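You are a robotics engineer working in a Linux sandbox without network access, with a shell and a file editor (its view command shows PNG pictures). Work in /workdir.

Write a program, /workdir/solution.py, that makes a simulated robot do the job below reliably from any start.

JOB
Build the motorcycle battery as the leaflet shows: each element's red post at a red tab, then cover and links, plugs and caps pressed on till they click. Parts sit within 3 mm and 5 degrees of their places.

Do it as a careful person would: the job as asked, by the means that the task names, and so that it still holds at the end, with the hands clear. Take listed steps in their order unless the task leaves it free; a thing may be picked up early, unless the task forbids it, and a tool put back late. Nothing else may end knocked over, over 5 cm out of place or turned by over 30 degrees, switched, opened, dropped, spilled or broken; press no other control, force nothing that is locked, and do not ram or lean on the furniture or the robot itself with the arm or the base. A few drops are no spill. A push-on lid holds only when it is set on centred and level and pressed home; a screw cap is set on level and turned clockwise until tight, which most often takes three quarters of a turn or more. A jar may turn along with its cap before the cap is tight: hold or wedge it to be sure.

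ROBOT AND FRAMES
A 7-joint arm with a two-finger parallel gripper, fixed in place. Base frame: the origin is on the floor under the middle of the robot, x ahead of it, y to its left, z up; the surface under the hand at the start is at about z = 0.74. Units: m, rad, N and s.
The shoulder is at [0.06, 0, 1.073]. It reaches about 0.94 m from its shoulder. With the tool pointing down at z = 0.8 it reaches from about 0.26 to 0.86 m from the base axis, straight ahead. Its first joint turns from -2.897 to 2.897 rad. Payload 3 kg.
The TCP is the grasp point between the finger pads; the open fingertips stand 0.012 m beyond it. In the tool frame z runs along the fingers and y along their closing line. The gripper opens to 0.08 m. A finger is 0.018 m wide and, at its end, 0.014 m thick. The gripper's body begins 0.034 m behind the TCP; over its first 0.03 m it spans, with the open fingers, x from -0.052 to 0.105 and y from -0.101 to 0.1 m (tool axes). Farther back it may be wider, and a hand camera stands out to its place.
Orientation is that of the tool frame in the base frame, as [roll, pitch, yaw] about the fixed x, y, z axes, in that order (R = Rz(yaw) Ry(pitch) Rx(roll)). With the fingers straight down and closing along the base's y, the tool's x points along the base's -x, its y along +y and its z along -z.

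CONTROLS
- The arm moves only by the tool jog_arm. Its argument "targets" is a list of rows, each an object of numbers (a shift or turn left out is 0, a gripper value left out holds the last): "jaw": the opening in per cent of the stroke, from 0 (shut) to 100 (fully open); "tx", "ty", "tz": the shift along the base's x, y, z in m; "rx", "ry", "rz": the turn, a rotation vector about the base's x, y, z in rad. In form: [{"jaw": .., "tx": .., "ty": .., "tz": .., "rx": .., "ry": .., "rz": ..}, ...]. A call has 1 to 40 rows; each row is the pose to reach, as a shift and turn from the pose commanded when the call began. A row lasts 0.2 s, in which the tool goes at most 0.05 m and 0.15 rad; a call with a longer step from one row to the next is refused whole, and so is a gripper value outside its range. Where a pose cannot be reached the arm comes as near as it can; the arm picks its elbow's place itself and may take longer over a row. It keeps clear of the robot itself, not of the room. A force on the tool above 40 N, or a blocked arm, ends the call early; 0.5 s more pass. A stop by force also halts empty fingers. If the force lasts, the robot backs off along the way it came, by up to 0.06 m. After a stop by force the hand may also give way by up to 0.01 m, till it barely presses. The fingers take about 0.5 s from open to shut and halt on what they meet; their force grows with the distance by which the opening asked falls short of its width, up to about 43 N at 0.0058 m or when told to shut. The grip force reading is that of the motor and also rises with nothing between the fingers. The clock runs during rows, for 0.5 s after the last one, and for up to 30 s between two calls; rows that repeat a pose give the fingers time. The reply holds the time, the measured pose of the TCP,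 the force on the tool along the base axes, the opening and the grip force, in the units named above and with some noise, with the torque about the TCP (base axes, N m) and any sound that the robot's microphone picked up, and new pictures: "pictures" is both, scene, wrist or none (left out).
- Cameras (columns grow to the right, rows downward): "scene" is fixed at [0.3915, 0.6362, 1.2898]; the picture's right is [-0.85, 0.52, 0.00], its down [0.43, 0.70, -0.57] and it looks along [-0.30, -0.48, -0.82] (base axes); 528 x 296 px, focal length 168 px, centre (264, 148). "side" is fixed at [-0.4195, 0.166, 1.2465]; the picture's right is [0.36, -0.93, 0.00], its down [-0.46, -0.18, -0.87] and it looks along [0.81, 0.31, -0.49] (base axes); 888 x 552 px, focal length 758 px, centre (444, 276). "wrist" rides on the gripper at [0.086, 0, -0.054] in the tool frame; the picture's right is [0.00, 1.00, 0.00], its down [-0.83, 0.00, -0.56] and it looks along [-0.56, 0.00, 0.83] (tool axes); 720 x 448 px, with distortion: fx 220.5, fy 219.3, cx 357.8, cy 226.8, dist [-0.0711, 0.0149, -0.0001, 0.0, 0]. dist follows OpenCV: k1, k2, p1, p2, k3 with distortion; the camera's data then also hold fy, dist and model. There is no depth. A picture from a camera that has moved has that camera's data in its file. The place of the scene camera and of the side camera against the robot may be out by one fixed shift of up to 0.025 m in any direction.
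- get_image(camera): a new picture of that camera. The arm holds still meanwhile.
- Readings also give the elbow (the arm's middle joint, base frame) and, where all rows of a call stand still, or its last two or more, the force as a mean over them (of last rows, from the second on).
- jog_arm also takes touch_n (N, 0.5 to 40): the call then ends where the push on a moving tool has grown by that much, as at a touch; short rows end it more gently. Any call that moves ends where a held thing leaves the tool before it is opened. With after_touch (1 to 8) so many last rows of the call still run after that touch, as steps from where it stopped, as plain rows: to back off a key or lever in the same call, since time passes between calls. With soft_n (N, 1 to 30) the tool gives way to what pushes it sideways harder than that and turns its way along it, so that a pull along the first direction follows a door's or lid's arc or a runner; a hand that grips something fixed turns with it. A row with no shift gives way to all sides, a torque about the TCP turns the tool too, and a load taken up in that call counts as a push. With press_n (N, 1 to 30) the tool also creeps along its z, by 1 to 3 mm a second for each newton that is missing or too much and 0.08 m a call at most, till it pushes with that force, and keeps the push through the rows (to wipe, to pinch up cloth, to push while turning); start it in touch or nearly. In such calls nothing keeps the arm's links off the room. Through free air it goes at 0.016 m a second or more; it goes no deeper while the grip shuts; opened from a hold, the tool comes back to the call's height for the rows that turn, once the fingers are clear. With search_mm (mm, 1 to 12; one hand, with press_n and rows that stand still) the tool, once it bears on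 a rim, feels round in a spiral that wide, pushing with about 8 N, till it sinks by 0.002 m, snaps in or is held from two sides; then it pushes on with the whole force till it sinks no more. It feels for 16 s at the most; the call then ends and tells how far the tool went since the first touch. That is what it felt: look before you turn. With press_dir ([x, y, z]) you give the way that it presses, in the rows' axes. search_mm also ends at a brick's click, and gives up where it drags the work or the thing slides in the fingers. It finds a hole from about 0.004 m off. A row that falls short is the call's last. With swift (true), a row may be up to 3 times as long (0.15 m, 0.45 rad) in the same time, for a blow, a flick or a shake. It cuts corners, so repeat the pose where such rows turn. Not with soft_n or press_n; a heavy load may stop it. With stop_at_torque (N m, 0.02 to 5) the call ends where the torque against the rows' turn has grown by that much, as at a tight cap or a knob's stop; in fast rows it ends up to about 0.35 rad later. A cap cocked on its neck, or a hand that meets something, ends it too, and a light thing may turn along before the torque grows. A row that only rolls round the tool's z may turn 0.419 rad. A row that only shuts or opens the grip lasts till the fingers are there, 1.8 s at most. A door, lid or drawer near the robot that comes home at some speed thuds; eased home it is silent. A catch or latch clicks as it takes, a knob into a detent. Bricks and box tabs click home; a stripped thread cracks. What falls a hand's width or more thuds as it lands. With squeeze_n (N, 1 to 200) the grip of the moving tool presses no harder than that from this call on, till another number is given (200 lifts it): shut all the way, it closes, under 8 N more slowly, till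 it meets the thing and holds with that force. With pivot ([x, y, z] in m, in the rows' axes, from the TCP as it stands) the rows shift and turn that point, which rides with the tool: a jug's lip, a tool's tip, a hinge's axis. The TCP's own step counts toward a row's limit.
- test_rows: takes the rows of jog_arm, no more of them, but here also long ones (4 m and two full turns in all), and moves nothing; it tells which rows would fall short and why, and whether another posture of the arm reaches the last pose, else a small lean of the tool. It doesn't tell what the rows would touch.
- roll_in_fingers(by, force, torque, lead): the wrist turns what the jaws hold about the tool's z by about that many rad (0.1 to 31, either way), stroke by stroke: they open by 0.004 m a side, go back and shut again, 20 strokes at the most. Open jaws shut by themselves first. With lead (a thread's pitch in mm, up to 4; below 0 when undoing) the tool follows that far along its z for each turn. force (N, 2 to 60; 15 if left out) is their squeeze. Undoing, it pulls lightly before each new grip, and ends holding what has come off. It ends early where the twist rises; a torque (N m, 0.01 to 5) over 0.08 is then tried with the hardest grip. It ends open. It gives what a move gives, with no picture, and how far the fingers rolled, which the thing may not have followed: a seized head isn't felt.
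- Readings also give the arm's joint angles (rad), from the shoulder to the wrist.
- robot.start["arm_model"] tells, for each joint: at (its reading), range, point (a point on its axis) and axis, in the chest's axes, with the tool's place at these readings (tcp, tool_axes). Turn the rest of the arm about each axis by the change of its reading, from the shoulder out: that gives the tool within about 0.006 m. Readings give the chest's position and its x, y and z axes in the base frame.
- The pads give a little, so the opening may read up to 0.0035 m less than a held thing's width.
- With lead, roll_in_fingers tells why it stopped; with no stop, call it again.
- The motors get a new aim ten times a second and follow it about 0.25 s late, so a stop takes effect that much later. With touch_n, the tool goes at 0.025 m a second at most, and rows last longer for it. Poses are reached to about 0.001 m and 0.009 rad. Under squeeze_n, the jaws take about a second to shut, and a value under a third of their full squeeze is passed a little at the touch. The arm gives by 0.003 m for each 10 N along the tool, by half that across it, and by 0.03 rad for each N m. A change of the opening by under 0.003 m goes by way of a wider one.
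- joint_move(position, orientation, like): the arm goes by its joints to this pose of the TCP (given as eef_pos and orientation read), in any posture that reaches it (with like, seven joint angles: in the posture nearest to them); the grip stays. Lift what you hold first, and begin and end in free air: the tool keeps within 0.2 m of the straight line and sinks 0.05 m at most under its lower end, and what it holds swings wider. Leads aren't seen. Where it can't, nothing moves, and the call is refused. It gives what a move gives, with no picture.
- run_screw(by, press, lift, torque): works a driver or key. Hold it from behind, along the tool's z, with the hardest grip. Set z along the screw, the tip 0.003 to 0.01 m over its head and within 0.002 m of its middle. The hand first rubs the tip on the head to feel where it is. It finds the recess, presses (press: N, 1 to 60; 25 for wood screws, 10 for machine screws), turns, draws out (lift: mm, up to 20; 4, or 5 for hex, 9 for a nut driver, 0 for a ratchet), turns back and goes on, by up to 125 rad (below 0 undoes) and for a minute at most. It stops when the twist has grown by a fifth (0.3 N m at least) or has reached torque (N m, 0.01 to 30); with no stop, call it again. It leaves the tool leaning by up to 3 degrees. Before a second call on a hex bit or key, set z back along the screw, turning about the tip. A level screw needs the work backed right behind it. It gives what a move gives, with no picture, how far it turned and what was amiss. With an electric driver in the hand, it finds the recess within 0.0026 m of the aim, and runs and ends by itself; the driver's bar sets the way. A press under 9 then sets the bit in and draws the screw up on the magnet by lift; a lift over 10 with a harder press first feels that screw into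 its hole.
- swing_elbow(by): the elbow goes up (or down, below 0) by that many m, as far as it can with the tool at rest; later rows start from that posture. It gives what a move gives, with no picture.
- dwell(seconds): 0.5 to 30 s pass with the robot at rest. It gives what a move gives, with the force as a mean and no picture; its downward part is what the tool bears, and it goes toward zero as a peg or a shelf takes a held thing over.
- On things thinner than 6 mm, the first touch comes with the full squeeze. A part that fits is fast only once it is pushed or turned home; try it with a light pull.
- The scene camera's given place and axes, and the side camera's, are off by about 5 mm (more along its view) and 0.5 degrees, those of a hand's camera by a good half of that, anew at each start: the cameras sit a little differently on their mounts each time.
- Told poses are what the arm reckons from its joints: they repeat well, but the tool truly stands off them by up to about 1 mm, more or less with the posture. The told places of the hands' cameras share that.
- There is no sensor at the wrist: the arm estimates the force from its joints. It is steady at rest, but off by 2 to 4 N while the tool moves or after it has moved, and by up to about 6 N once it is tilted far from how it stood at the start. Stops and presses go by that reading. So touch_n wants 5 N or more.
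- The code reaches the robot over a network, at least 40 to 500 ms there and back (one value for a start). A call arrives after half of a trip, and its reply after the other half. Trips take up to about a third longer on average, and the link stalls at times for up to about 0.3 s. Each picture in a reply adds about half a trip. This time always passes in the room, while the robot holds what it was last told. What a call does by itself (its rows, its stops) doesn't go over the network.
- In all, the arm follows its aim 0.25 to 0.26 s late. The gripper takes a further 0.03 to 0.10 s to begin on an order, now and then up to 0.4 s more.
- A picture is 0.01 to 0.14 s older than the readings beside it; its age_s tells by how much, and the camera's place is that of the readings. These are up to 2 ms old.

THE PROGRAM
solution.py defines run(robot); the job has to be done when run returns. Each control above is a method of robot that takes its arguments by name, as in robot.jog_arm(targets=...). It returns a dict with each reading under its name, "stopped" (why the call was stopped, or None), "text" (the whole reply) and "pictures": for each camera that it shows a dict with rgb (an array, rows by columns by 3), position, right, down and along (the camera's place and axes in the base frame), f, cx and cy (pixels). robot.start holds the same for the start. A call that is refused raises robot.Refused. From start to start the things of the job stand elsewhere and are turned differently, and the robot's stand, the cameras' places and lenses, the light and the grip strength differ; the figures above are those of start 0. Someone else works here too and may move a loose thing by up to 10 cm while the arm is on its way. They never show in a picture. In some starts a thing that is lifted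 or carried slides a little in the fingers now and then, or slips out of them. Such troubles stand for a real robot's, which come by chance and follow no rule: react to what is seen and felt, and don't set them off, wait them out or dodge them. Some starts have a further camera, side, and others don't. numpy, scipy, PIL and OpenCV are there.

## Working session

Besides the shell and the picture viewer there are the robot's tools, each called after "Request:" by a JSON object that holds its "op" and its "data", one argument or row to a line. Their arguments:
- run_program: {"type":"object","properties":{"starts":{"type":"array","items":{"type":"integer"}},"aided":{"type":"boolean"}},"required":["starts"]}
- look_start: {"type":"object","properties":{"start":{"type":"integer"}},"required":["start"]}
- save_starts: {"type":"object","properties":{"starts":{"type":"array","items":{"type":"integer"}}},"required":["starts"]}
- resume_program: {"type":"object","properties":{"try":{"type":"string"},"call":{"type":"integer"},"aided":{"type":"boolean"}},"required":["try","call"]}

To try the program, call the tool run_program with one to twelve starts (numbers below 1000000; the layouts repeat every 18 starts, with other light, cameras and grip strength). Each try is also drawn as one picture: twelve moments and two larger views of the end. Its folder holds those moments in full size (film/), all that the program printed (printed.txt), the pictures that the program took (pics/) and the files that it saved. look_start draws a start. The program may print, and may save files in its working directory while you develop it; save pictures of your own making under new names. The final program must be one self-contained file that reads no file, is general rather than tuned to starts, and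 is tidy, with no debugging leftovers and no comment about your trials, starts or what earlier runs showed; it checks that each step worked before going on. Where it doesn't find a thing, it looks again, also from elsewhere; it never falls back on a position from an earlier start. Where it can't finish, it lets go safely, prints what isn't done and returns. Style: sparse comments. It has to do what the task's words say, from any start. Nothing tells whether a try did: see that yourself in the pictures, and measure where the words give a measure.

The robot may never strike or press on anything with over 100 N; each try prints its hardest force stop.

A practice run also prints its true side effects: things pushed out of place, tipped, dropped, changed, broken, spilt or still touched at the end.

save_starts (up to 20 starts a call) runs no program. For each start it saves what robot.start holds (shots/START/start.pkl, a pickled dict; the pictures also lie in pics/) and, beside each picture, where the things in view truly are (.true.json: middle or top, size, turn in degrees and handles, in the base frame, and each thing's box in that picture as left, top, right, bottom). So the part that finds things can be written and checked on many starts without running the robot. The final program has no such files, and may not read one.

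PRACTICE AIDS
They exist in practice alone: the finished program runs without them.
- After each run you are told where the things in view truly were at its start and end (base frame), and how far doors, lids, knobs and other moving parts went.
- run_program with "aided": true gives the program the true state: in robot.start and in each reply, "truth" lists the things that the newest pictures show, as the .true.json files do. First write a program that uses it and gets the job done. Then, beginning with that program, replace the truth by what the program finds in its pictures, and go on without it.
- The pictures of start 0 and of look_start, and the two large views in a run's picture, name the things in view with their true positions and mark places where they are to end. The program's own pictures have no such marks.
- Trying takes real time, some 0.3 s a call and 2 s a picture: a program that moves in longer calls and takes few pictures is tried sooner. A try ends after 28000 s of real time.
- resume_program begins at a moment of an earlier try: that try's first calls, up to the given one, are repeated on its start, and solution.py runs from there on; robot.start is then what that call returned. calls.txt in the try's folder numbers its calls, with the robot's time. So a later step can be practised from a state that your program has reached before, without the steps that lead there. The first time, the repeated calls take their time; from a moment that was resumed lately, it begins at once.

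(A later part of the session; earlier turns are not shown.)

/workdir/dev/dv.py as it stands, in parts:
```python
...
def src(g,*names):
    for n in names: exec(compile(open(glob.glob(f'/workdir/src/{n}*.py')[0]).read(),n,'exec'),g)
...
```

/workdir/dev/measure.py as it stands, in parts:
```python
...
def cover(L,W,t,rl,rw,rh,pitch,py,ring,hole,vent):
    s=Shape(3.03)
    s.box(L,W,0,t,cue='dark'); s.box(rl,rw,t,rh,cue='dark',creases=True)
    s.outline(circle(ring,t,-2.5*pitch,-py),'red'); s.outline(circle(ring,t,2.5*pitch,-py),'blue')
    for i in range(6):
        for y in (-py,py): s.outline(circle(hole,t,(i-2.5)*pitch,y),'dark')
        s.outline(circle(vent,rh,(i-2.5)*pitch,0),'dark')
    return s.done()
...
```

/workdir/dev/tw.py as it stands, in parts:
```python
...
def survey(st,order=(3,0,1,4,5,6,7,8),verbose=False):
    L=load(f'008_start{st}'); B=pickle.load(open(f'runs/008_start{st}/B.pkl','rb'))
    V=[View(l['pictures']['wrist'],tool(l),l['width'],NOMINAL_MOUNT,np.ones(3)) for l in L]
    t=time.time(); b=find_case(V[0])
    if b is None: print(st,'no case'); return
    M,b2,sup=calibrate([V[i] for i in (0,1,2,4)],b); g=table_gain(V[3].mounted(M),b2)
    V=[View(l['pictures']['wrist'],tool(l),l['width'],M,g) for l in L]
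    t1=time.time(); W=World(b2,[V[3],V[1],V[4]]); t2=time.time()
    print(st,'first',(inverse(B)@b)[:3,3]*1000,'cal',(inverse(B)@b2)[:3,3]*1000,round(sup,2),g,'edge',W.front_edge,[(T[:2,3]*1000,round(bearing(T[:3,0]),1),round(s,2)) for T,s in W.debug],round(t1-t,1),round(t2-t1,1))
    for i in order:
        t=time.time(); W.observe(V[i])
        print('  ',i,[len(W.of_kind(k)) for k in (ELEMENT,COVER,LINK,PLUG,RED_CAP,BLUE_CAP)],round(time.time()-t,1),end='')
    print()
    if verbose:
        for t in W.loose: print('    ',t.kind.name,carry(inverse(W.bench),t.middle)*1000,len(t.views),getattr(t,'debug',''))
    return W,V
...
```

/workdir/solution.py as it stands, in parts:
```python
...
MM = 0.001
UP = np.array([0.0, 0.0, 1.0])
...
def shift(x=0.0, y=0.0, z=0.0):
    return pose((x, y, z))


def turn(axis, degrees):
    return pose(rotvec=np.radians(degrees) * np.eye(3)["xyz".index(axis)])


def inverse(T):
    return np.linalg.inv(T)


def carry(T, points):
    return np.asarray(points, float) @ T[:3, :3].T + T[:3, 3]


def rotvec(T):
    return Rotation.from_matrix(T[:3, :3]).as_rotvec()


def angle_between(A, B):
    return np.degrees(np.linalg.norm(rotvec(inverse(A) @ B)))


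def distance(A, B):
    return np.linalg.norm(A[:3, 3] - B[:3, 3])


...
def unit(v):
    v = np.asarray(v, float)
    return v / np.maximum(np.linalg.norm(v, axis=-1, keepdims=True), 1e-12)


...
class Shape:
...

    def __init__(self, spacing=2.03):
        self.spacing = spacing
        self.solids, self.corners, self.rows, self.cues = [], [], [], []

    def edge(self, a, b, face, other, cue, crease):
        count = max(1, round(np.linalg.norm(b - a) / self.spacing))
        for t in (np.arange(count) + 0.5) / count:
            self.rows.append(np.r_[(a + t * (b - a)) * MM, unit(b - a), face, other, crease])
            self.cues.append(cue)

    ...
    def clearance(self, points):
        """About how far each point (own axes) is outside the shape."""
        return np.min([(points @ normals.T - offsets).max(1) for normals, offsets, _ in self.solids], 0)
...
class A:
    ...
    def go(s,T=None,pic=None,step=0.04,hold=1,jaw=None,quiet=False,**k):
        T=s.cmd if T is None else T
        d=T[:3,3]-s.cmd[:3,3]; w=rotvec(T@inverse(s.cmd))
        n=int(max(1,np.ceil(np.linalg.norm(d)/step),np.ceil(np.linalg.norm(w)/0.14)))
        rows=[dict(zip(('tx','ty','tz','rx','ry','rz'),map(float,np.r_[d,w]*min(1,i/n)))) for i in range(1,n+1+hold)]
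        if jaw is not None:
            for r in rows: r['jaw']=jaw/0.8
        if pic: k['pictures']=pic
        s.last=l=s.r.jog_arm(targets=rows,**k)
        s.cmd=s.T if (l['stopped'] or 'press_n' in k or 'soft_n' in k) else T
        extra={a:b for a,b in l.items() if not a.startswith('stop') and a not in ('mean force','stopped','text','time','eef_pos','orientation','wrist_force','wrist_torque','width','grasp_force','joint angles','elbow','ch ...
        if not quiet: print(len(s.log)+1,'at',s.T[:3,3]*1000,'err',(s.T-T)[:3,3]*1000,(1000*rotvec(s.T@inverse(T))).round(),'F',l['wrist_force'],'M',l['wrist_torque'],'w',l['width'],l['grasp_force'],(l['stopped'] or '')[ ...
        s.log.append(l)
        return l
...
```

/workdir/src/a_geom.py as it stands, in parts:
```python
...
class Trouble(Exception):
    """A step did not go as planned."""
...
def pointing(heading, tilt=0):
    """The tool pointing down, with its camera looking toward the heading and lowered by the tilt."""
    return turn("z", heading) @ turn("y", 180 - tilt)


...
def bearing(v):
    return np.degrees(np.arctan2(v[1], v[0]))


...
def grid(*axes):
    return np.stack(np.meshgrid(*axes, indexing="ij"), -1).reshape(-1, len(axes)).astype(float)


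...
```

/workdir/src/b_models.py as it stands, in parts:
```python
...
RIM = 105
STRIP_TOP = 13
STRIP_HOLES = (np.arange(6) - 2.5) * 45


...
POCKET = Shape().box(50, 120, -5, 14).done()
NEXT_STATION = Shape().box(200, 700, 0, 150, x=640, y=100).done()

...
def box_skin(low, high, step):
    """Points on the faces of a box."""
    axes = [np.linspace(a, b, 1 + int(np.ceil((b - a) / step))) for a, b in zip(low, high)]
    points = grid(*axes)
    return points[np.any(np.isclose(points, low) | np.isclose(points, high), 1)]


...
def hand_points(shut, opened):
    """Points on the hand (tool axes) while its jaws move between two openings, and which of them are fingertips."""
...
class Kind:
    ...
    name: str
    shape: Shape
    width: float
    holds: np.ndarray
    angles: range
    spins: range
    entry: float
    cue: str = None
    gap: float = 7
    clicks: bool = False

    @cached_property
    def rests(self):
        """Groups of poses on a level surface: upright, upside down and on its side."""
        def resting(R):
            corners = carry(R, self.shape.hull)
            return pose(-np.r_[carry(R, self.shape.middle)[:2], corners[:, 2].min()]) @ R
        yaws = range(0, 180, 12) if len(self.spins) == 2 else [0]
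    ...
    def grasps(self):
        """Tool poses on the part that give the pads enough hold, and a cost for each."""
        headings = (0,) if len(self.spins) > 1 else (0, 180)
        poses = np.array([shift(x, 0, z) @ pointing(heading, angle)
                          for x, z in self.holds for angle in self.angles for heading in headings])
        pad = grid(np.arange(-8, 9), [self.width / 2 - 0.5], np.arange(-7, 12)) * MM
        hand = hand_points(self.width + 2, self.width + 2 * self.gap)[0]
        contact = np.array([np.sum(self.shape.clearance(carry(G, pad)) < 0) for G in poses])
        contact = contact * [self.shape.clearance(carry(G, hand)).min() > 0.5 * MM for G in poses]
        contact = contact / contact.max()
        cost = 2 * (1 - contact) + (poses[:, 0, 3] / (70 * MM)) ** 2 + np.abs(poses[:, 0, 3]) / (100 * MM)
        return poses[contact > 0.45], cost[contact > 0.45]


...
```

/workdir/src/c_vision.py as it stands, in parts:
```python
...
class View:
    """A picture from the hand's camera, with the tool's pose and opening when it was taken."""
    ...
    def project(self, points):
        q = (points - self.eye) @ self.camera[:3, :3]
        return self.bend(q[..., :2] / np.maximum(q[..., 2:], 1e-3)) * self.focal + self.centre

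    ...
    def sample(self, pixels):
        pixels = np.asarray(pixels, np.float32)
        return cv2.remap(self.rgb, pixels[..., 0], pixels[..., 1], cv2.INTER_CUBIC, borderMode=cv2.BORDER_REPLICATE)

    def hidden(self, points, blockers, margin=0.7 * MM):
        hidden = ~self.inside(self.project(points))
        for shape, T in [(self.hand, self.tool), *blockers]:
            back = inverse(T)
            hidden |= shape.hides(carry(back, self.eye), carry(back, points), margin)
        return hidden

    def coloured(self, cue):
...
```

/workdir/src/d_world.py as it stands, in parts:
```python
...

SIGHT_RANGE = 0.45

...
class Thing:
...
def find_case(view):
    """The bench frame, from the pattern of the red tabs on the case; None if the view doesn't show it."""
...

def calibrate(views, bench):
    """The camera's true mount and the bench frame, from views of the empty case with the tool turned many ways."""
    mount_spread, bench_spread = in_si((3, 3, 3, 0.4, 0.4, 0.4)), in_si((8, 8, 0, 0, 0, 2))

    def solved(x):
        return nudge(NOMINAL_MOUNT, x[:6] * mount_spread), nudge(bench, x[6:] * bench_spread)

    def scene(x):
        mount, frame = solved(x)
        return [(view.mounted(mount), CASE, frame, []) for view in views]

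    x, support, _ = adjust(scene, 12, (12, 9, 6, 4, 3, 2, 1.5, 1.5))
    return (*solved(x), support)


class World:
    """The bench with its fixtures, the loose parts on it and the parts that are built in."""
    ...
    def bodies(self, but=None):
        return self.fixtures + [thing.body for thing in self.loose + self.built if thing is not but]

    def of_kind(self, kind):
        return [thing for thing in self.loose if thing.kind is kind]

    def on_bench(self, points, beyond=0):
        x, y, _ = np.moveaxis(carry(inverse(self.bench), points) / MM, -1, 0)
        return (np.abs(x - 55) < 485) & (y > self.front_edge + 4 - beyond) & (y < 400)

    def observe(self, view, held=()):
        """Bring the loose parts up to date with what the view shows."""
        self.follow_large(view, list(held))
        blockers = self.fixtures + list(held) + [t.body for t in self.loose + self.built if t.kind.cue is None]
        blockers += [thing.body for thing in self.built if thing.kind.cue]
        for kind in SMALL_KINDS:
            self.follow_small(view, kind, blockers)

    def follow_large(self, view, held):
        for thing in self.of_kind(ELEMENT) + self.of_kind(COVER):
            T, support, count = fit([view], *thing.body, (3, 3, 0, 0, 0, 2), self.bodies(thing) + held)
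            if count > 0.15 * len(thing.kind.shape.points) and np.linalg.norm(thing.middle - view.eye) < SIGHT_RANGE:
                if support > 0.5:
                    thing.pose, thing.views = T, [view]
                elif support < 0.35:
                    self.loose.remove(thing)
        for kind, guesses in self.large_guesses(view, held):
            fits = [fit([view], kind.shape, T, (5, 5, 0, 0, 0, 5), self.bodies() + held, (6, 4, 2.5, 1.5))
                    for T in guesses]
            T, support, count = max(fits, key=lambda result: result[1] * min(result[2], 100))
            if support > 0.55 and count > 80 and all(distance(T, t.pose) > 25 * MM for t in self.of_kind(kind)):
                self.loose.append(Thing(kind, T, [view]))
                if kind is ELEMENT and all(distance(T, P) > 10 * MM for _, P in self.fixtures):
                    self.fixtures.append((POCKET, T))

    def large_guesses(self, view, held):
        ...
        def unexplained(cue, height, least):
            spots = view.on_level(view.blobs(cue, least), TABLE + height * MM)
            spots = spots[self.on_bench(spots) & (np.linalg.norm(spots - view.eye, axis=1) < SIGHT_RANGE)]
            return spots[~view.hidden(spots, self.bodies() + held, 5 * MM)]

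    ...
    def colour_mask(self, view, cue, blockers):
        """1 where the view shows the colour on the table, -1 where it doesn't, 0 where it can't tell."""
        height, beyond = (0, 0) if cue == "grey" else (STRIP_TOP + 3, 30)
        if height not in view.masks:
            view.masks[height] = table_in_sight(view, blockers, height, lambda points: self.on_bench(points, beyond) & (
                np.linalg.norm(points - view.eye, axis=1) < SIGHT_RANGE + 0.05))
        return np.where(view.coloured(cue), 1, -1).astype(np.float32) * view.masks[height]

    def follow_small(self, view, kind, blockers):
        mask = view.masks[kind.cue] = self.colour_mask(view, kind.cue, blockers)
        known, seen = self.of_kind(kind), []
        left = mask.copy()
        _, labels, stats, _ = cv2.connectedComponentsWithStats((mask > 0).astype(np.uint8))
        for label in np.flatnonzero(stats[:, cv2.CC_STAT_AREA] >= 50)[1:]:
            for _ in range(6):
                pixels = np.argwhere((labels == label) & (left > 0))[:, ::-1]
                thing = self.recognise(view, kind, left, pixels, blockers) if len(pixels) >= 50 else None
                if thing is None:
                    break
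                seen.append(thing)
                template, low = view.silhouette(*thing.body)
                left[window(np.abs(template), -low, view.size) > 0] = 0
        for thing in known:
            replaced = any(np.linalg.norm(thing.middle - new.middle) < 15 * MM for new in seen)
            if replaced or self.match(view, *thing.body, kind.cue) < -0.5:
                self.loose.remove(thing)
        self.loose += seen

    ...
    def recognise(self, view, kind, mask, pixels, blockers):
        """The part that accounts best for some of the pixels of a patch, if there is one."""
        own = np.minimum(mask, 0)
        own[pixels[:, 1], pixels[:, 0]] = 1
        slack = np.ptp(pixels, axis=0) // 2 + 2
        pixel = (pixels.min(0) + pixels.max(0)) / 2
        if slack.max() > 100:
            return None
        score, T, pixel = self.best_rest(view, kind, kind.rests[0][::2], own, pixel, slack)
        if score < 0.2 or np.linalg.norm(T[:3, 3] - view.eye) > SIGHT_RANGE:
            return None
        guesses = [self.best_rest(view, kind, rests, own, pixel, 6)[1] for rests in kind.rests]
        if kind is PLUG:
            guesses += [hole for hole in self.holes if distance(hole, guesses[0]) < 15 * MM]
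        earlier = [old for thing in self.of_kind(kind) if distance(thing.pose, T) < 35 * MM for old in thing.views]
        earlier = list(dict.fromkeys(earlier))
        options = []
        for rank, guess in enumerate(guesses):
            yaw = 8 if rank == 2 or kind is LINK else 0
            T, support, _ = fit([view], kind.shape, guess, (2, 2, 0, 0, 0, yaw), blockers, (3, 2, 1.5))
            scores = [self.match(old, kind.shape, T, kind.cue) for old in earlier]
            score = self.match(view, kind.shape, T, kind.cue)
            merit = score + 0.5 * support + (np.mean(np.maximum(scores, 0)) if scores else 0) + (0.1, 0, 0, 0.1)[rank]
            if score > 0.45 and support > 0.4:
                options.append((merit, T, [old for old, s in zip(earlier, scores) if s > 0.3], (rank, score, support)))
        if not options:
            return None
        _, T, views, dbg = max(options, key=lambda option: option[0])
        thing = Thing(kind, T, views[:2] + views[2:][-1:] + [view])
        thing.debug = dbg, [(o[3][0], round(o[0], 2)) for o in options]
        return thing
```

View /workdir/pics/t.png

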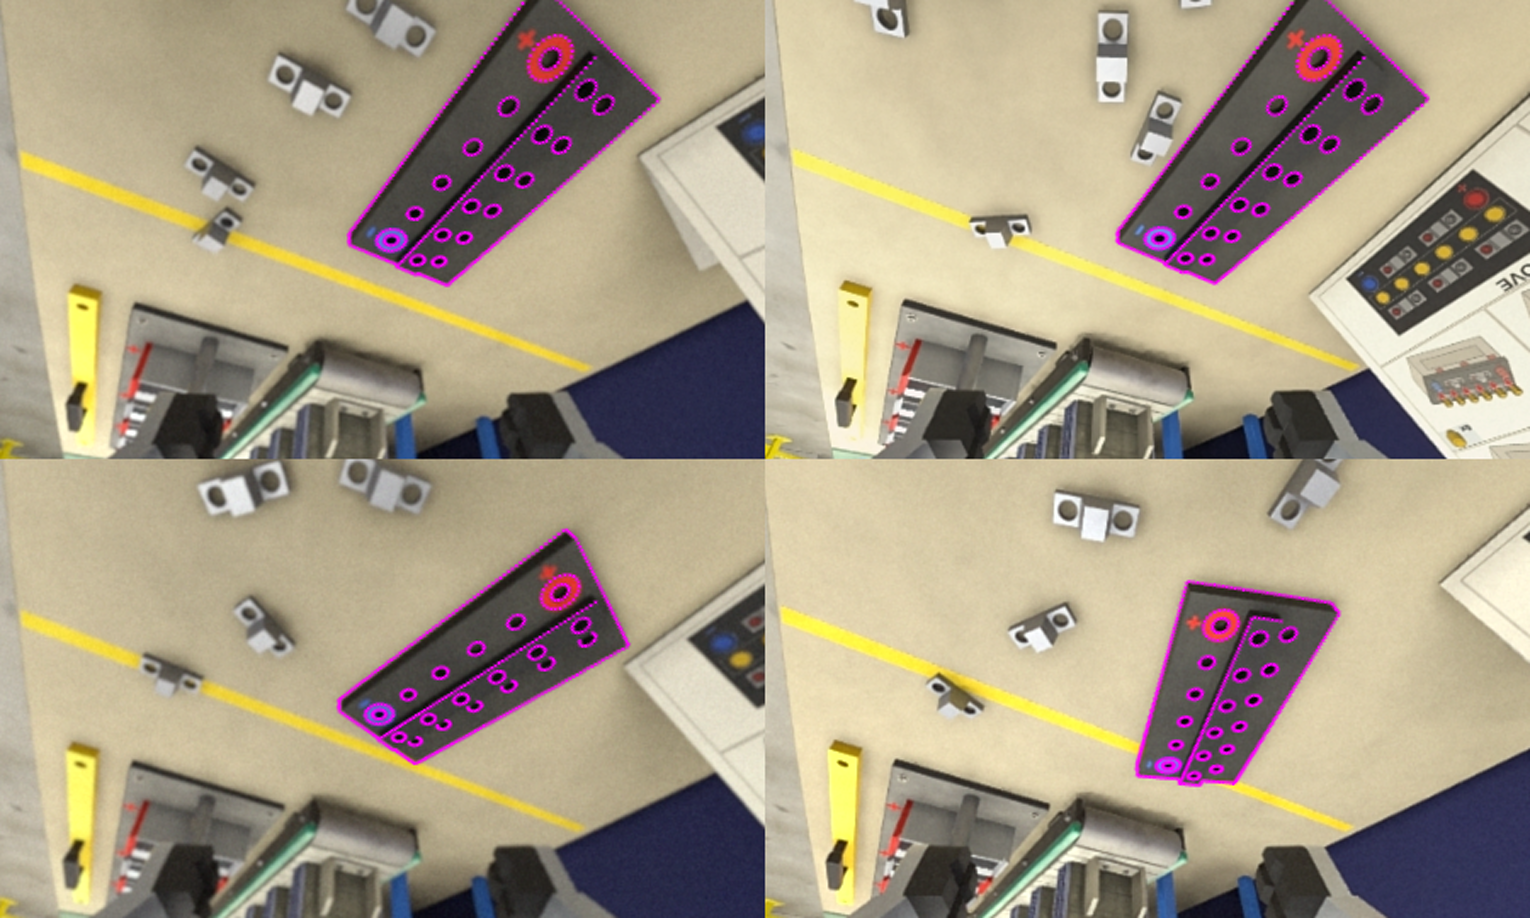

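```bash
cd /workdir; cat > dev/rep.py <<'E'
def rep(p,a,b):
    import glob
    p=glob.glob(f'/workdir/src/{p}*.py')[0]
    s=open(p).read(); assert s.count(a)==1,(p,a,s.count(a)); open(p,'w').write(s.replace(a,b))
E
python3 - <<'E'
import sys; sys.path.insert(0,'dev'); from rep import rep
rep('d_','''            spots = spots[self.on_bench(spots) & (np.linalg.norm(spots - view.eye, axis=1) < SIGHT_RANGE)]
            return spots[~view.hidden(spots, self.bodies() + held, 5 * MM)]''','''            spots = spots[self.on_bench(spots) & (np.linalg.norm(spots - view.eye, axis=1) < SIGHT_RANGE + 0.15)]
            return spots[~view.hidden(spots, self.blockers() + held, 5 * MM)]''')
rep('d_','''        blockers = self.fixtures + list(held) + [t.body for t in self.loose + self.built if t.kind.cue is None]
        blockers += [thing.body for thing in self.built if thing.kind.cue]
        for kind in SMALL_KINDS:
            self.follow_small(view, kind, blockers)
''','''        for kind in SMALL_KINDS:
            self.follow_small(view, kind, self.blockers() + list(held))
''')
rep('d_','''    def of_kind(self, kind):''','''    def blockers(self, but=None):
        """All bodies but the small loose parts."""
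        things = self.built + self.of_kind(ELEMENT) + self.of_kind(COVER)
        return self.fixtures + [thing.body for thing in things if thing is not but]

    def of_kind(self, kind):''')
rep('d_','self.bodies(thing) + held)','self.blockers(thing) + held)')
rep('d_','(5, 5, 0, 0, 0, 5), self.bodies() + held, (6, 4, 2.5, 1.5))','(5, 5, 0, 0, 0, 5), self.blockers() + held, (6, 4, 2.5, 1.5))')
rep('d_','''                self.loose.append(Thing(kind, T, [view]))
''','''                self.loose = [t for t in self.loose if kind.shape.clearance(carry(inverse(T), t.middle)) > 3 * MM]
                self.loose.append(Thing(kind, T, [view]))
''')
rep('d_','''        return np.where(view.coloured(cue), 1, -1).astype(np.float32) * view.masks[height]
''','''        mask = np.where(view.coloured(cue), 1, -1).astype(np.float32) * view.masks[height]
        if cue == "grey":
            mask[(mask < 0) & (cv2.dilate(view.coloured("yellow").astype(np.uint8), np.ones((5, 5))) > 0)] = -0.3
        return mask
''')
rep('d_','if score > 0.45 and support > 0.4:','if score > 0.2 and support > 0.4 and score + support > 0.95:')
rep('d_','if score < 0.2 or np','if score < 0.05 or np')
rep('d_','SIGHT_RANGE = 0.45','SIGHT_RANGE = 0.4')
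rep('d_','''        _, labels, stats, _ = cv2.connectedComponentsWithStats((mask > 0).astype(np.uint8))
        for label in np.flatnonzero(stats[:, cv2.CC_STAT_AREA] >= 50)[1:]:''','''        patches = cv2.morphologyEx((mask > 0).astype(np.uint8), cv2.MORPH_CLOSE, np.ones((5, 5)))
        _, labels, stats, _ = cv2.connectedComponentsWithStats(patches)
        for label in np.flatnonzero(stats[:, cv2.CC_STAT_AREA] >= 50)[1:]:''')
rep('d_','''def calibrate(''','''def white_balance(view, bench):
    spots = carry(bench, grid(range(-150, 400, 10), range(-200, 100, 10), [0]) * MM)
    spots = spots[~view.hidden(spots, [(CASE, bench)])]
    return TABLE_COLOUR / np.median(view.sample(view.project(spots)[None])[0], 0)


def calibrate(''')
rep('b_','    gap: float = 7\n','')
rep('b_','hand_points(self.width + 2, self.width + 2 * self.gap)','hand_points(self.width + 2, self.width + OPEN_TO_TAKE)')
rep('b_','''STRIP_TOP = 13
''','''STRIP_TOP = 13
OPEN_TO_TAKE, OPEN_TO_LEAVE, WIDE_OPEN = 12, 5.5, 80
''')
E
cat > src/e_arm.py <<'E'


# ---------------------------------------------------------------- the arm

SHOULDER = np.array([0.06, 0.0, 1.073])
MIDDLE_ROLL = 45


def attitude(T):
    """A tool pose as position, lean and heading; the heading lies within the range of the last joint."""
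    lean = unit(np.cross(-UP, T[:3, 2])) * np.arccos(np.clip(-T[2, 2], -1, 1))
    middle = bearing(T[:3, 3] - SHOULDER) + MIDDLE_ROLL
    heading = (bearing((pose(rotvec=-lean) @ T)[:3, 0]) - middle) % 360 - 180 + middle
    return np.r_[T[:3, 3], lean, np.radians(heading)]


def between(A, B, stride=40 * MM, swing=0.13):
    """Tool poses from A (left out) to B, with a short first and last step."""
    a, b = attitude(A), attitude(B)
    length = max(np.linalg.norm(b[:3] - a[:3]) / stride, (np.linalg.norm(b[3:6] - a[3:6]) + abs(b[6] - a[6])) / swing)
    steps = np.r_[0.5, np.ones(max(0, int(np.ceil(length)) - 1)), 0.5] if length > 0.5 else np.ones(1)
    ways = a + np.outer(np.cumsum(steps) / steps.sum(), b - a)
    return [pose(way[:3], way[3:6]) @ pointing(np.degrees(way[6])) for way in ways]


class Arm:
    def __init__(self, robot):
        self.robot = robot
        self.note(robot.start)

    def note(self, reply):
        self.reply, self.width = reply, reply["width"]
        self.pose = pose(reply["eef_pos"], Rotation.from_euler("xyz", reply["orientation"]).as_rotvec())

    def rows(self, poses):
        moves = [np.r_[T[:3, 3] - self.pose[:3, 3], rotvec(T @ inverse(self.pose))] for T in poses]
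        return [dict(zip(("tx", "ty", "tz", "rx", "ry", "rz"), move.tolist())) for move in moves]

    def send(self, poses, opening=None, **options):
        jaw = {} if opening is None else {"jaw": float(np.clip(100 * opening / WIDE_OPEN, 0, 100))}
        try:
            self.note(self.robot.jog_arm(targets=[{**row, **jaw} for row in self.rows(poses)], **options))
        except self.robot.Refused as refusal:
            raise Trouble(f"a move was refused: {refusal}") from refusal

    def move(self, *goals, stride=40 * MM, opening=None, look=False):
        """Go through free air by way of the goals, resting a moment at each."""
        goals = list(goals)
        while goals:
            poses, last = [], self.pose
            while goals:
                leg = between(last, goals[0], stride) + goals[:1]
                fitting = list(itertools.takewhile(lambda T: angle_between(self.pose, T) < 160, leg))[:40 - len(poses)]
                poses += fitting
                if len(fitting) < len(leg):
                    break
                last = goals.pop(0)
            self.send(poses, opening, **({"pictures": "wrist"} if look and not goals else {}))
            if self.reply["stopped"] or distance(self.pose, poses[-1]) > 10 * MM:
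                raise Trouble(f"the arm stopped short: {self.reply['stopped']}")

    def settle(self, goal, opening=None):
        """Go to a pose close by, to within a fraction of a mm."""
        for attempt in range(3):
            if distance(self.pose, goal) > 0.3 * MM or angle_between(self.pose, goal) > 0.15 or opening and not attempt:
                self.move(goal, stride=15 * MM, opening=opening)

    def lower(self, depth, force, stride):
        """Go straight down until a touch; tells whether there was one."""
        floor = self.pose[2, 3] - depth
        while self.pose[2, 3] > floor + stride:
            left = self.pose[2, 3] - floor
            drops = np.minimum(stride * np.arange(1, 1 + min(40, int(np.ceil(left / stride)))), left)
            self.send([pose(-UP * drop) @ self.pose for drop in drops], touch_n=force)
            if self.reply["stopped"] or drops[-1] == left:
                break
        return bool(self.reply["stopped"])

    def grip(self, opening):
        self.send([self.pose] * 3, opening)

    def heard(self, sound):
        return sound in str(self.reply.get("heard", ""))

    def can_reach(self, *goals):
        poses, last = [], self.pose
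        for goal in goals:
            poses, last = poses + between(last, goal, 0.2, 0.7), goal
        return "every row is in reach" in self.robot.test_rows(targets=self.rows(poses))["text"]
E
cat > src/f_plan.py <<'E'


# ---------------------------------------------------------------- choosing grasps

MARGINS = np.array([1.5, 3, 5, 8, 12]) * MM
CROWDING = (np.inf, 2, 1, 0.6, 0.3)
REGRASP_COST = 6


def wrist_of(tools):
    """About where the arm's wrist is for each tool pose, and how far the last joint is from its middle."""
    x, y, z, tcp = np.moveaxis(tools[:, :3], -1, 0)
    flange = tcp - 0.2064 * z
    forearm = unit(unit((flange - SHOULDER) * [1, 1, 0]) - 0.3 * UP)
    offset = unit(forearm - z * np.sum(forearm * z, 1, keepdims=True))
    roll = np.degrees(np.arctan2(-np.sum(offset * y, 1), -np.sum(offset * x, 1)))
    return flange - 0.088 * offset, (roll - MIDDLE_ROLL + 180) % 360 - 180


class Terrain:
    """Height maps of the bench, grown sideways by each of the margins. A pose that clears them can rise straight up."""

    LOW, SIZE = np.array([-650, -520]), np.array([1400, 970])
    WRIST = 0.065 * unit(grid([-2, -1, 0, 1, 2], [-2, -1, 0, 1, 2], [-1.5]))

    def __init__(self, world, but=None):
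        self.back = inverse(world.bench)
        self.heights = np.zeros((len(MARGINS), *self.SIZE), np.float32)
        for heights, margin in zip(self.heights, MARGINS):
            heights[:, :int(world.front_edge - margin / MM - self.LOW[1])] = -0.1
        for shape, T in world.bodies(but):
            for (normals, offsets, _), corners in zip(shape.solids, shape.corners):
                self.add(self.back @ T, normals, offsets, corners)

    def add(self, T, normals, offsets, corners):
        normals = normals @ T[:3, :3].T
        offsets = offsets + normals @ T[:3, 3]
        corners = carry(T, corners)[:, :2] / MM - self.LOW
        x0, y0 = np.clip(corners.min(0) - 17, 0, self.SIZE - 1).astype(int)
        x1, y1 = np.clip(corners.max(0) + 19, 1, self.SIZE).astype(int)
        cells = (grid(range(x0, x1), range(y0, y1)) + self.LOW) * MM
        rise = np.where(np.abs(normals[:, 2]) < 1e-3, 1e-3, normals[:, 2])[:, None]
        planes = ((offsets[:, None] - normals[:, :2] @ cells.T) / rise).astype(np.float32)
        up = rise[:, 0] > 0
        for heights, margin in zip(self.heights, MARGINS):
            grown = planes + (margin * np.linalg.norm(normals[:, :2], axis=1, keepdims=True) / rise).astype(np.float32)
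            top = grown[up].min(0)
            top = np.where(top >= grown[~up].max(0), top, -1).reshape(x1 - x0, y1 - y0)
            np.maximum(heights[x0:x1, y0:y1], top, out=heights[x0:x1, y0:y1])

    def locate(self, tools, points):
        """The map cells under points that ride with the tool and under the wrist, and their heights."""
        wrist = carry(self.back, wrist_of(tools)[0])[:, None] + self.WRIST
        placed = carry((self.back @ tools).astype(np.float32), points.astype(np.float32))
        placed = np.concatenate([placed, wrist.astype(np.float32)], 1)
        x, y = (np.clip(placed[..., i] / MM + (0.5 - int(self.LOW[i])), 0, self.SIZE[i] - 1).astype(np.int32)
                for i in (0, 1))
        return x * int(self.SIZE[1]) + y, placed[..., 2]

    def crowding(self, tools, shut, opened):
        """A cost for how near the hand comes to things; infinite where it would touch."""
        points, tips = hand_points(shut, opened)
        cells, z = self.locate(tools, points)
        cost = np.zeros(len(tools))
        for heights, margin, penalty in zip(self.heights, MARGINS, CROWDING):
            room = np.r_[np.where(tips, 0.7 * MM, margin + 2 * MM), np.full(len(self.WRIST), margin)]
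            free = np.flatnonzero(np.isfinite(cost))
            cost[free[np.any(z[free] - heights.take(cells[free]) < room.astype(np.float32), 1)]] += penalty
        return cost

    def lift(self, tools, load, floor=0.0):
        """How far each tool pose has to rise for the open hand and its load to pass well over everything."""
        points = np.vstack([hand_points(0, WIDE_OPEN)[0], load])
        cells, z = self.locate(np.array(tools), points)
        return np.max(np.maximum(self.heights[-1].take(cells), floor) + 10 * MM - z, 1)

    def is_bare(self, x, y, radius):
        x0, y0 = np.array([x, y]).astype(int) - radius - self.LOW
        return self.heights[0, x0:x0 + 2 * radius, y0:y0 + 2 * radius].max() <= 0


@dataclass
class Move:
    """Taking a part with one grasp and setting it down; pick and place are tool poses."""
    cost: float
    grasp: np.ndarray
    pick: np.ndarray
    place: np.ndarray
    final: bool


class Planner:
    def __init__(self, world, arm):
        self.world, self.arm = world, arm
        self.unreachable = []

    def strain(self, tools):
        """A cost for how near the arm comes to its limits; infinite beyond them."""
        wrist, roll = wrist_of(tools)
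        stretch = np.linalg.norm(wrist - SHOULDER, axis=1)
        beside = np.linalg.norm((wrist - SHOULDER)[:, :2], axis=1)
        cost = (np.maximum(stretch - 0.66, 0) / 0.03) ** 2 + (roll / 150) ** 4 + (np.maximum(0.3 - beside, 0) / 0.05) ** 2
        cost[(stretch > 0.714) | (beside < 0.2) | (np.abs(roll) > 155)] = np.inf
        for T in self.unreachable:
            alike = np.sum(tools[:, :3, :3] * T[:3, :3], (1, 2)) > 1 + 2 * np.cos(np.radians(9))
            cost[alike & (np.linalg.norm(tools[:, :3, 3] - T[:3, 3], axis=1) < 12 * MM)] = np.inf
        return cost

    def confirm(self, tool):
        """Ask the robot whether it reaches a pose from above, and remember if it doesn't."""
        if self.arm.can_reach(shift(z=80) @ tool, tool):
            return True
        self.unreachable.append(tool)
        return False

    def options(self, kind, T, terrain, opening, wanted=True, steepest=56, stay=False):
        """For each grasp, the best tool pose on a part at T and its cost."""
        tools = (T @ np.array([turn("z", spin) for spin in kind.spins]))[None] @ kind.grasps[0][:, None]
        tilt = np.degrees(np.arccos(np.clip(-tools[..., 2, 2], -1, 1)))
        cost = np.where((tilt < steepest) & (np.abs(tools[..., 2, 1]) < 0.06) & np.reshape(wanted, (-1, 1)),
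                        (tilt / 22) ** 2, np.inf)
        usable = np.isfinite(cost)
        cost[usable] += self.strain(tools[usable])
        usable = np.isfinite(cost)
        if usable.any():
            cost[usable] += terrain.crowding(tools[usable], kind.width, kind.width + opening)
        if stay:
            cost += 0.1 * (3 - np.sum(tools[..., :3, :3] * self.arm.pose[:3, :3], (-2, -1)))
        best = np.arange(len(cost)), cost.argmin(1)
        return cost[best], tools[best]

    def stopovers(self, kind, terrain):
        """Rest poses on bare spots near the front of the table."""
        poses = []
        for inset in (30, 60):
            y = self.world.front_edge + inset
            bare = [x for x in range(-360, 460, 20) if terrain.is_bare(x, y, 38)]
            for x in bare[::max(1, len(bare) // 5)]:
                rests = kind.rests[0][::5] if inset == 30 or kind is LINK else kind.rests[2][::2]
                poses += [self.world.bench @ shift(x, y) @ rest for rest in rests]
        return poses

    def cheapest(self, things, seat):
        """The best move toward the seat for any of the things, by way of the table where one grasp won't do."""
        kind = things[0].kind
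        grasps, holding = kind.grasps
        seating, places = self.options(kind, seat, Terrain(self.world), OPEN_TO_LEAVE, steepest=31 if kind.cue else 50)
        terrains = [Terrain(self.world, thing) for thing in things]
        moves = []
        for thing, terrain in zip(things, terrains):
            taking, picks = self.options(kind, thing.pose, terrain, OPEN_TO_TAKE, np.isfinite(seating), stay=True)
            total = taking + holding + seating
            g = total.argmin()
            moves.append((Move(total[g], grasps[g], picks[g], places[g], True), thing))
        if kind.cue and min(move.cost for move, _ in moves) > seating.min() + REGRASP_COST + 3:
            everything = Terrain(self.world)
            spots = [self.options(kind, T, everything, OPEN_TO_TAKE) for T in self.stopovers(kind, everything)]
            costs = np.array([cost for cost, _ in spots]).reshape(-1, len(grasps))
            onward = np.min(costs + holding + seating, 1, initial=np.inf) + REGRASP_COST
            hops = np.array([np.min(costs + cost + holding, 1) for cost in costs]).reshape(len(costs), -1)
            for _ in range(2):
                onward = np.minimum(onward, np.min(hops + onward, 1, initial=np.inf) + REGRASP_COST)
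            for thing, terrain in zip(things, terrains) if spots else ():
                taking, picks = self.options(kind, thing.pose, terrain, OPEN_TO_TAKE, stay=True)
                total = taking + holding + costs + onward[:, None]
                s, g = np.unravel_index(total.argmin(), total.shape)
                moves.append((Move(total[s, g], grasps[g], picks[g], spots[s][1][g], False), thing))
        return min(moves, key=lambda option: option[0].cost)

    def plan(self, things, seat):
        for _ in range(10):
            move, thing = self.cheapest(things, seat)
            if not np.isfinite(move.cost):
                break
            if self.confirm(move.pick) and self.confirm(move.place):
                return move, thing
        raise Trouble(f"no way was found to bring a {things[0].kind.name} to its place")

    def vantage(self, point, mount, heading=90, away=0.23):
        """A tool pose from which the camera sees a point from near above, looking about along a bench heading."""
        terrain = Terrain(self.world)
        choices = grid(range(-180, 180, 15), (-25, -15, -5, 5, 15, 25))
        heading = heading + bearing(self.world.bench[:3, 0])
        behind = pose(-carry(mount, away * UP))
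        tools = np.array([pose(point) @ pointing(heading + swing, tilt) @ behind for swing, tilt in choices])
        tools[:, 2, 3] += np.maximum(terrain.lift(tools, np.zeros((0, 3)), 30 * MM), 0)
        cost = self.strain(tools) + (choices[:, 0] / 45) ** 2 + ((choices[:, 1] + 25) / 30) ** 2
        for tool in tools[np.argsort(cost)[:min(8, np.isfinite(cost).sum())]]:
            if self.arm.can_reach(tool):
                return tool
        raise Trouble("no place to look from is in reach")
E
cat > src/g_job.py <<'E'


# ---------------------------------------------------------------- the job

@dataclass(eq=False)
class Seat:
    """A part's place, in the frame of the case (elements, cover) or of the cover (the rest)."""
    name: str
    kind: Kind
    place: np.ndarray


def leaflet_order():
    seats = [Seat(f"element {i + 1}", ELEMENT, shift(CELLS[i], 0, 12) @ turn("z", 180 * (i % 2)))
             for i in (0, 2, 4, 1, 3, 5)]
    seats.append(Seat("cover", COVER, shift(z=RIM - 6)))
    seats += [Seat(f"link {i + 1}-{i + 2}", LINK, shift(CELLS[i] + 16.5, -POST if i % 2 else POST, 15))
              for i in (0, 2, 4, 1, 3)]
    seats += [Seat(cap.name, cap, shift(CELLS[i], -POST, 15)) for cap, i in ((RED_CAP, 0), (BLUE_CAP, 5))]
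    # The end plugs go first: with a neighbour in, there is no room for the fingers beside the caps.
    return seats + [Seat(f"plug {i + 1}", PLUG, shift(CELLS[i], 0, 17.3)) for i in (0, 5, 1, 2, 3, 4)]


SURVEY = ((-270, -10), (-130, -150), (70, -150), (290, -140), (380, -40), (240, 50))
FEELING = [(0, 0)] + [(radius * np.cos(a), radius * np.sin(a))
                      for radius, angles in ((1.4, (0, 180, 90, 270)), (2.5, (0, 180, 60, 240, 120, 300)))
                      for a in np.radians(angles)]


class Job:
    def __init__(self, robot):
        self.arm = Arm(robot)
        self.mount, self.gain = NOMINAL_MOUNT, np.ones(3)
        self.world = self.planner = None
        self.held = self.origin = None
        self.filled = {}

    # ------------------------------------------------------------ looking

    def view(self, reply=None):
        reply = reply or self.arm.reply
        return View(reply["pictures"]["wrist"], tool_pose(reply), reply["width"], self.mount, self.gain)

    def find_bench(self):
        start = bearing(self.arm.pose[:3, 3])
        self.arm.move(shift(z=max(0, 1100 - self.arm.pose[2, 3] / MM)) @ self.arm.pose, opening=WIDE_OPEN, look=True)
        for swing in (0, 35, -35, -70, 70, 105, -105):
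            bench = find_case(self.view())
            if bench is not None:
                return bench
            azimuth = np.clip(start + swing, -150, 150)
            self.arm.move(turn("z", azimuth) @ shift(560, 0, 1100) @ pointing(0, -10), look=True)
        return find_case(self.view())

    def get_bearings(self):
        """Find the case, measure how the camera sits on the hand, and map the bench."""
        bench = self.find_bench()
        if bench is None:
            raise Trouble("the case was not found")
        replies = []
        for x, y, z, heading, tilt in ((10, 0, 200, 0, 0), (0, 20, 165, 90, 0), (-10, 0, 190, 180, 0), (0, 0, 220, 90, -20)):
            self.arm.move(bench @ shift(x, y, z) @ pointing(heading, tilt), look=True)
            replies.append(self.arm.reply)
        self.mount, bench, support = calibrate([self.view(reply) for reply in replies[:3]], bench)
        if support < 0.5:
            raise Trouble("the pictures of the case don't agree")
        self.gain = white_balance(self.view(), bench)
        self.world = World(bench, [self.view(replies[i]) for i in (3, 0, 2)])
        self.planner = Planner(self.world, self.arm)
        self.world.observe(self.view())

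    def look_from(self, tool):
        self.travel(tool, opening=WIDE_OPEN, look=True)
        view = self.view()
        self.world.observe(view)
        return view

    def look_at(self, point, heading=90):
        return self.look_from(self.planner.vantage(point, self.mount, heading))

    def survey(self, heading=90, until=lambda: False):
        for x, y in SURVEY:
            if not until():
                self.look_at(carry(self.world.bench, np.array([x, y, 0]) * MM), heading)

    def loose(self, kind):
        """The loose parts of a kind; looks for them, from several sides, if none is known."""
        for heading in (90, 20, 160):
            self.survey(heading, until=lambda: self.world.of_kind(kind))
        if not self.world.of_kind(kind):
            raise Trouble(f"no {kind.name} was found")
        return self.world.of_kind(kind)

    # ------------------------------------------------------------ moving parts

    def load(self):
        """Points on the held part, in tool axes."""
        if self.held is None:
            return np.zeros((0, 3))
        corners = self.held.kind.shape.hull / MM
        return carry(self.held.pose, box_skin(corners.min(0), corners.max(0), 12) * MM)

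    def travel(self, goal, **options):
        """Go up, over everything on the way, and straight down to the goal."""
        here, terrain = self.arm.pose, Terrain(self.world)
        way = np.array([here] + between(here, goal, 10 * MM, 0.06))
        height = max(np.max(way[:, 2, 3] + terrain.lift(way, self.load(), 30 * MM)), here[2, 3], goal[2, 3])
        up, over = (pose(UP * (height - T[2, 3])) @ T for T in (here, goal))
        if height > here[2, 3] + 2 * MM:
            self.arm.move(up)
        self.arm.move(*([over, goal] if height > goal[2, 3] + 2 * MM else [goal]), **options)
        self.check_grip()

    def check_grip(self):
        if self.held is not None and abs(self.arm.width / MM - self.held.kind.width + 0.5) > 2.5:
            raise Trouble(f"the {self.held.kind.name} is not in the fingers as it should be")

    def take(self, seat):
        """Pick up a part for the seat; gives the move that it was taken for."""
        kind, target = seat.kind, self.target(seat)
        for _ in range(5):
            move, thing = self.planner.plan(self.loose(kind), target)
            hover = shift(z=60 if kind is ELEMENT else 80) @ move.pick
            hover[2, 3] += max(0, Terrain(self.world).lift([hover], self.load())[0])
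            expected = thing.middle
            view = self.look_from(hover)
            seen = [t for t in self.world.of_kind(kind) if view in t.views and np.linalg.norm(t.middle - expected) < 15 * MM]
            if seen:
                break
            if thing in self.world.loose:
                self.world.loose.remove(thing)
                self.look_at(expected)
        else:
            raise Trouble(f"the {kind.name} is not where it was seen")
        move, thing = self.planner.plan(seen, target)
        if angle_between(hover, move.pick) > 15 or np.linalg.norm((hover - move.pick)[:2, 3]) > 15 * MM:
            self.travel(shift(z=60) @ move.pick, opening=kind.width + OPEN_TO_TAKE)
        self.arm.move(pose(UP * (self.arm.pose[2, 3] - move.pick[2, 3])) @ move.pick, opening=kind.width + OPEN_TO_TAKE)
        self.arm.settle(shift(z=22) @ move.pick)
        self.arm.lower(self.arm.pose[2, 3] - move.pick[2, 3], 9, 4 * MM)
        self.world.loose.remove(thing)
        if self.arm.pose[2, 3] - move.pick[2, 3] > 3 * MM:
            self.world.loose.append(thing)
            raise Trouble(f"the fingers met something on the way down to the {kind.name}")
        self.arm.grip(0)
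        self.held, self.origin = Thing(kind, inverse(move.grasp)), self.arm.pose
        self.check_grip()
        return move

    def measure_grip(self, view):
        """Find how the part sits in the fingers, where it may have slid or tipped."""
        shape, pivot = self.held.kind.shape, view.tool
        expected = pivot @ self.held.pose
        spread = (1.5, 0.5, 1.5, 0.5, 2, 0.5 if len(self.held.kind.spins) < 3 else 0)
        best = fit([view], shape, expected, spread, pivot=pivot)
        for x, z, tip in grid((0, -4, 4), (0, 4, 8), (0, -8, 8)) if best[1] < 0.6 else ():
            guess = pivot @ shift(x, 0, z) @ turn("y", tip) @ self.held.pose
            best = max(best, fit([view], shape, guess, spread, pivot=pivot, reaches=(6, 4, 2.5, 1.5)), key=lambda r: r[1])
        if best[1] < 0.35:
            raise Trouble(f"the {self.held.kind.name} doesn't show in the fingers")
        self.held.pose = inverse(pivot) @ best[0]

    def target(self, seat):
        return (self.world.cover.pose if seat.kind.cue else self.world.case) @ seat.place

    def locate_battery(self, view, held=()):
        """Measure the case, or the cover once it is on, anew from this posture of the arm."""
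        world = self.world
        shape, T = world.cover.body if world.cover else (CASE, world.case)
        blockers = [thing.body for thing in world.built + world.loose if thing is not world.cover] + list(held)
        T, support, count = fit([view], shape, T, (1.5, 1.5, 1, 0, 0, 0.5), blockers)
        if support > 0.45 and count > 60:
            if world.cover:
                world.cover.pose = T
            else:
                world.case = T

    def take_aim(self, seat, seated):
        """The tool pose that seats the held part, from one picture of both the part and its place.

        seated is the pose that the part is to have, seen from its seat.
        """
        kind = seat.kind
        goal = self.target(seat) @ seated @ inverse(self.held.pose)
        ahead = unit(-goal[:3, 0] * [1, 1, 0]) * {ELEMENT: 45, COVER: 110}.get(kind, 0) * MM
        sighting = pose(ahead + UP * (kind.entry + 20) * MM) @ goal
        sighting[2, 3] += max(0, Terrain(self.world).lift([sighting], self.load())[0])
        self.travel(sighting, look=True)
        view = self.view()
        self.measure_grip(view)
        self.locate_battery(view, [(kind.shape, view.tool @ self.held.pose)])
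        return self.target(seat) @ seated @ inverse(self.held.pose)

    def set_in(self, seat, move):
        """Lower the held part into its seat, feeling round for it if it lands on an edge."""
        kind, arm = seat.kind, self.arm
        seated = inverse(self.target(seat)) @ move.place @ self.held.pose
        stride = {ELEMENT: 5, COVER: 2.5}.get(kind, 1.5) * MM
        for attempt, (x, y) in enumerate(FEELING):
            if attempt % 3 == 0:
                goal = self.take_aim(seat, seated)
            aside = unit(goal[:3, 0] * [1, 1, 0]) * x + unit(goal[:3, 1] * [1, 1, 0]) * y
            above = pose((aside + UP * (kind.entry + 4)) * MM) @ goal
            arm.move(pose(UP * max(0, arm.pose[2, 3] - above[2, 3])) @ above)
            arm.settle(above)
            touched = arm.lower(arm.pose[2, 3] - goal[2, 3] + 9 * MM, 8, stride)
            self.check_grip()
            if touched and arm.pose[2, 3] - goal[2, 3] < 3 * MM and (not kind.clicks or self.press_home()):
                return
            arm.move(pose(UP * (above[2, 3] - arm.pose[2, 3])) @ arm.pose, stride=15 * MM)
        raise Trouble(f"{seat.name} doesn't go into its place")

    def press_home(self):
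        for force in (8, 14, 22):
            if not self.arm.heard("snap"):
                self.arm.lower(18 * MM, force, 1 * MM)
        return self.arm.heard("snap")

    def let_go(self):
        kind, T = self.held.kind, self.arm.pose @ self.held.pose
        self.held = None
        self.arm.grip(kind.width + OPEN_TO_LEAVE)
        self.arm.move(shift(z=30) @ self.arm.pose, stride=15 * MM)
        return Thing(kind, T)

    def set_down(self, resting):
        """Stand or lay the held part on the table."""
        sighting = shift(z=60) @ resting @ inverse(self.held.pose)
        self.travel(sighting, look=True)
        self.measure_grip(self.view())
        goal = resting @ inverse(self.held.pose)
        self.arm.settle(shift(z=8) @ goal)
        self.arm.lower(14 * MM, 6, 1 * MM)
        thing = self.let_go()
        self.world.loose.append(thing)
        self.look_at(thing.middle)

    def is_seated(self, seat, thing):
        """Whether a picture shows the part in its place."""
        self.arm.move(shift(z=55) @ self.arm.pose, opening=WIDE_OPEN, look=True)
        view = self.view()
        self.locate_battery(view, [thing.body])
        blockers = [(CASE, self.world.case)] * (seat.kind is not COVER) + [t.body for t in self.world.built]
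        spread = (2, 2, 0, 0, 0, 2) if len(seat.kind.spins) < 3 else (2, 2, 0, 0, 0, 0)
        thing.pose, support, _ = fit([view], seat.kind.shape, self.target(seat), spread, blockers)
        self.debug = support, inverse(self.target(seat)) @ thing.pose
        return support > 0.4 and distance(thing.pose, self.target(seat)) < 3 * MM

    def fill(self, seat):
        for _ in range(5):
            move = self.take(seat)
            if move.final:
                break
            self.set_down(move.place @ self.held.pose)
        else:
            raise Trouble(f"the {seat.kind.name} could not be stood up")
        self.set_in(seat, move)
        thing = self.let_go()
        if not self.is_seated(seat, thing):
            raise Trouble(f"{seat.name} doesn't show in its place")
        self.world.built.append(thing)
        self.filled[seat] = thing
        if seat.kind is COVER:
            self.world.cover = thing

    def recover(self):
        """Put down what is held, and get clear."""
        arm = self.arm
        if self.held is not None and arm.width > 5 * MM:
            self.travel(shift(z=20) @ self.origin)
            arm.lower(30 * MM, 7, 2 * MM)
            self.world.loose.append(self.let_go())
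        self.held = None
        arm.move(shift(z=60) @ arm.pose, stride=15 * MM)

    def build(self, seats):
        self.get_bearings()
        self.survey()
        for seat in seats:
            for _ in range(4):
                try:
                    self.fill(seat)
                    break
                except Trouble as trouble:
                    print(f"{seat.name}: {trouble}")
                    self.recover()
            else:
                if seat.kind in (ELEMENT, COVER):
                    return


def run(robot):
    job, seats = Job(robot), leaflet_order()
    try:
        job.build(seats)
    except Trouble as trouble:
        print(f"stopped: {trouble}")
    missing = [seat.name for seat in seats if seat not in job.filled]
    print(f"not done: {', '.join(missing)}" if missing else "the battery is built")
E
python3 - <<'E'
import sys; sys.path.insert(0,'dev'); from rep import rep
rep('e_','''        self.reply, self.width = reply, reply["width"]
        self.pose = pose(reply["eef_pos"], Rotation.from_euler("xyz", reply["orientation"]).as_rotvec())
''','''        self.reply, self.pose, self.width = reply, tool_pose(reply), reply["width"]
''')
rep('e_','''def attitude(T):''','''def tool_pose(reply):
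    return pose(reply["eef_pos"], Rotation.from_euler("xyz", reply["orientation"]).as_rotvec())


def attitude(T):''')
E
cat > dev/hooks.py <<'E'


# DEV HOOKS
import pickle, time, traceback, io
np.set_printoptions(suppress=True, precision=1, linewidth=200)
_run = run
_log = open("trace.txt", "w", buffering=1) if __name__ != "offline" else None
_n = [0]; _pics = []; _J = [None]; _t0 = time.time()
def T_(*a): print(*a, file=_log)
def bp(T):
    W = _J[0].world
    if W is None: return (T[:3, 3] * 1000).round(1)
    L = inverse(W.bench) @ T
    return (L[:3, 3] * 1000).round(1)
def tp(T):
    W = _J[0].world
    L = T if W is None else inverse(W.bench) @ T
    return "%s h%.0f t%.0f" % ((L[:3, 3] * 1000).round(1), bearing(L[:3, 1]) - 90, np.degrees(np.arcsin(-L[2, 0])))
def d6(T): return np.r_[T[:3, 3] * 1000, np.degrees(rotvec(T))].round(1)
class Spy:
    def __init__(s, r): s._r = r; s.start = r.start; s.Refused = r.Refused
    def __getattr__(s, name):
        def call(**k):
            l = getattr(s._r, name)(**k); _n[0] += 1
            if name == "test_rows":
                if "every row is in reach" not in l["text"]: T_(_n[0], "test", l["text"][:200].replace("\n", " "))
                return l
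            T_(_n[0], "t%.0f" % l["time"], len(k.get("targets", ())), {a: b for a, b in k.items() if a != "targets"} or "", tp(tool_pose(l)), "w%.1f" % (l["width"] * 1000), "F", np.array(l["wrist_force"]), (l["stopped"] or "")[:60], l.get("heard") or "")
            if l.get("pictures"):
                l["n"] = _n[0]
                _pics.append({a: ({c: {x: y for x, y in p.items() if x != "rgb"} for c, p in b.items()} if a == "pictures" else b) for a, b in l.items()})
                cv2.imwrite("v%04d.png" % _n[0], np.ascontiguousarray(l["pictures"]["wrist"]["rgb"][..., ::-1]))
            return l
        return call
def wrap(cls, name, after):
    f = getattr(cls, name)
    def g(s, *a, **k):
        t = time.process_time(); r = f(s, *a, **k); after(s, r, a, time.process_time() - t); return r
    setattr(cls, name, g)
_states = {}
def state():
    J = _J[0]; W = J.world
    return dict(mount=J.mount, gain=J.gain, bench=W.bench, case=W.case, edge=W.front_edge, holes=W.holes, fix=[({id(CASE): "CASE", id(NEST): "NEST", id(NEXT_STATION): "NEXT_STATION", id(LEAFLET): "LEAFLET", id(STRIP): "STRIP", id(POCKET): "POCKET"}[id(s)], T) for s, T in W.fixtures],
                loose=[(t.kind.name, t.pose) for t in W.loose], built=[(t.kind.name, t.pose) for t in W.built], held=J.held and (J.held.kind.name, J.held.pose))
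def _obs(s, r, a, t):
    T_("   saw", [len(s.of_kind(k)) for k in (ELEMENT, COVER, LINK, PLUG, RED_CAP, BLUE_CAP)], "cpu%.1f" % t); _states[_n[0]] = state()
wrap(World, "observe", _obs)
wrap(Planner, "plan", lambda s, r, a, t: T_("   plan", r[1].kind.name, bp(pose(r[1].middle)), "up%.0f" % r[1].pose[2, 2], "cost%.1f" % r[0].cost, "pick", tp(r[0].pick), "place", tp(r[0].place), r[0].final, "cpu%.1f" % t))
_mg = Job.measure_grip
def _mg2(s, view):
    b = s.held.pose; _states[_n[0]] = state(); _mg(s, view)
    T_("   grip", d6(s.held.pose @ inverse(b)), "sup%.2f" % fit([view], s.held.kind.shape, view.tool @ s.held.pose, (.1, 0, 0, 0, 0, 0), reaches=(1.5,))[1]); _states[_n[0]] = state()
Job.measure_grip = _mg2
wrap(Job, "locate_battery", lambda s, r, a, t: T_("   battery", d6(inverse(s.world.bench) @ (s.world.cover.pose if s.world.cover else s.world.case))))
wrap(Job, "take_aim", lambda s, r, a, t: T_("   aim", tp(r)))
def _seated(s, r, a, t):
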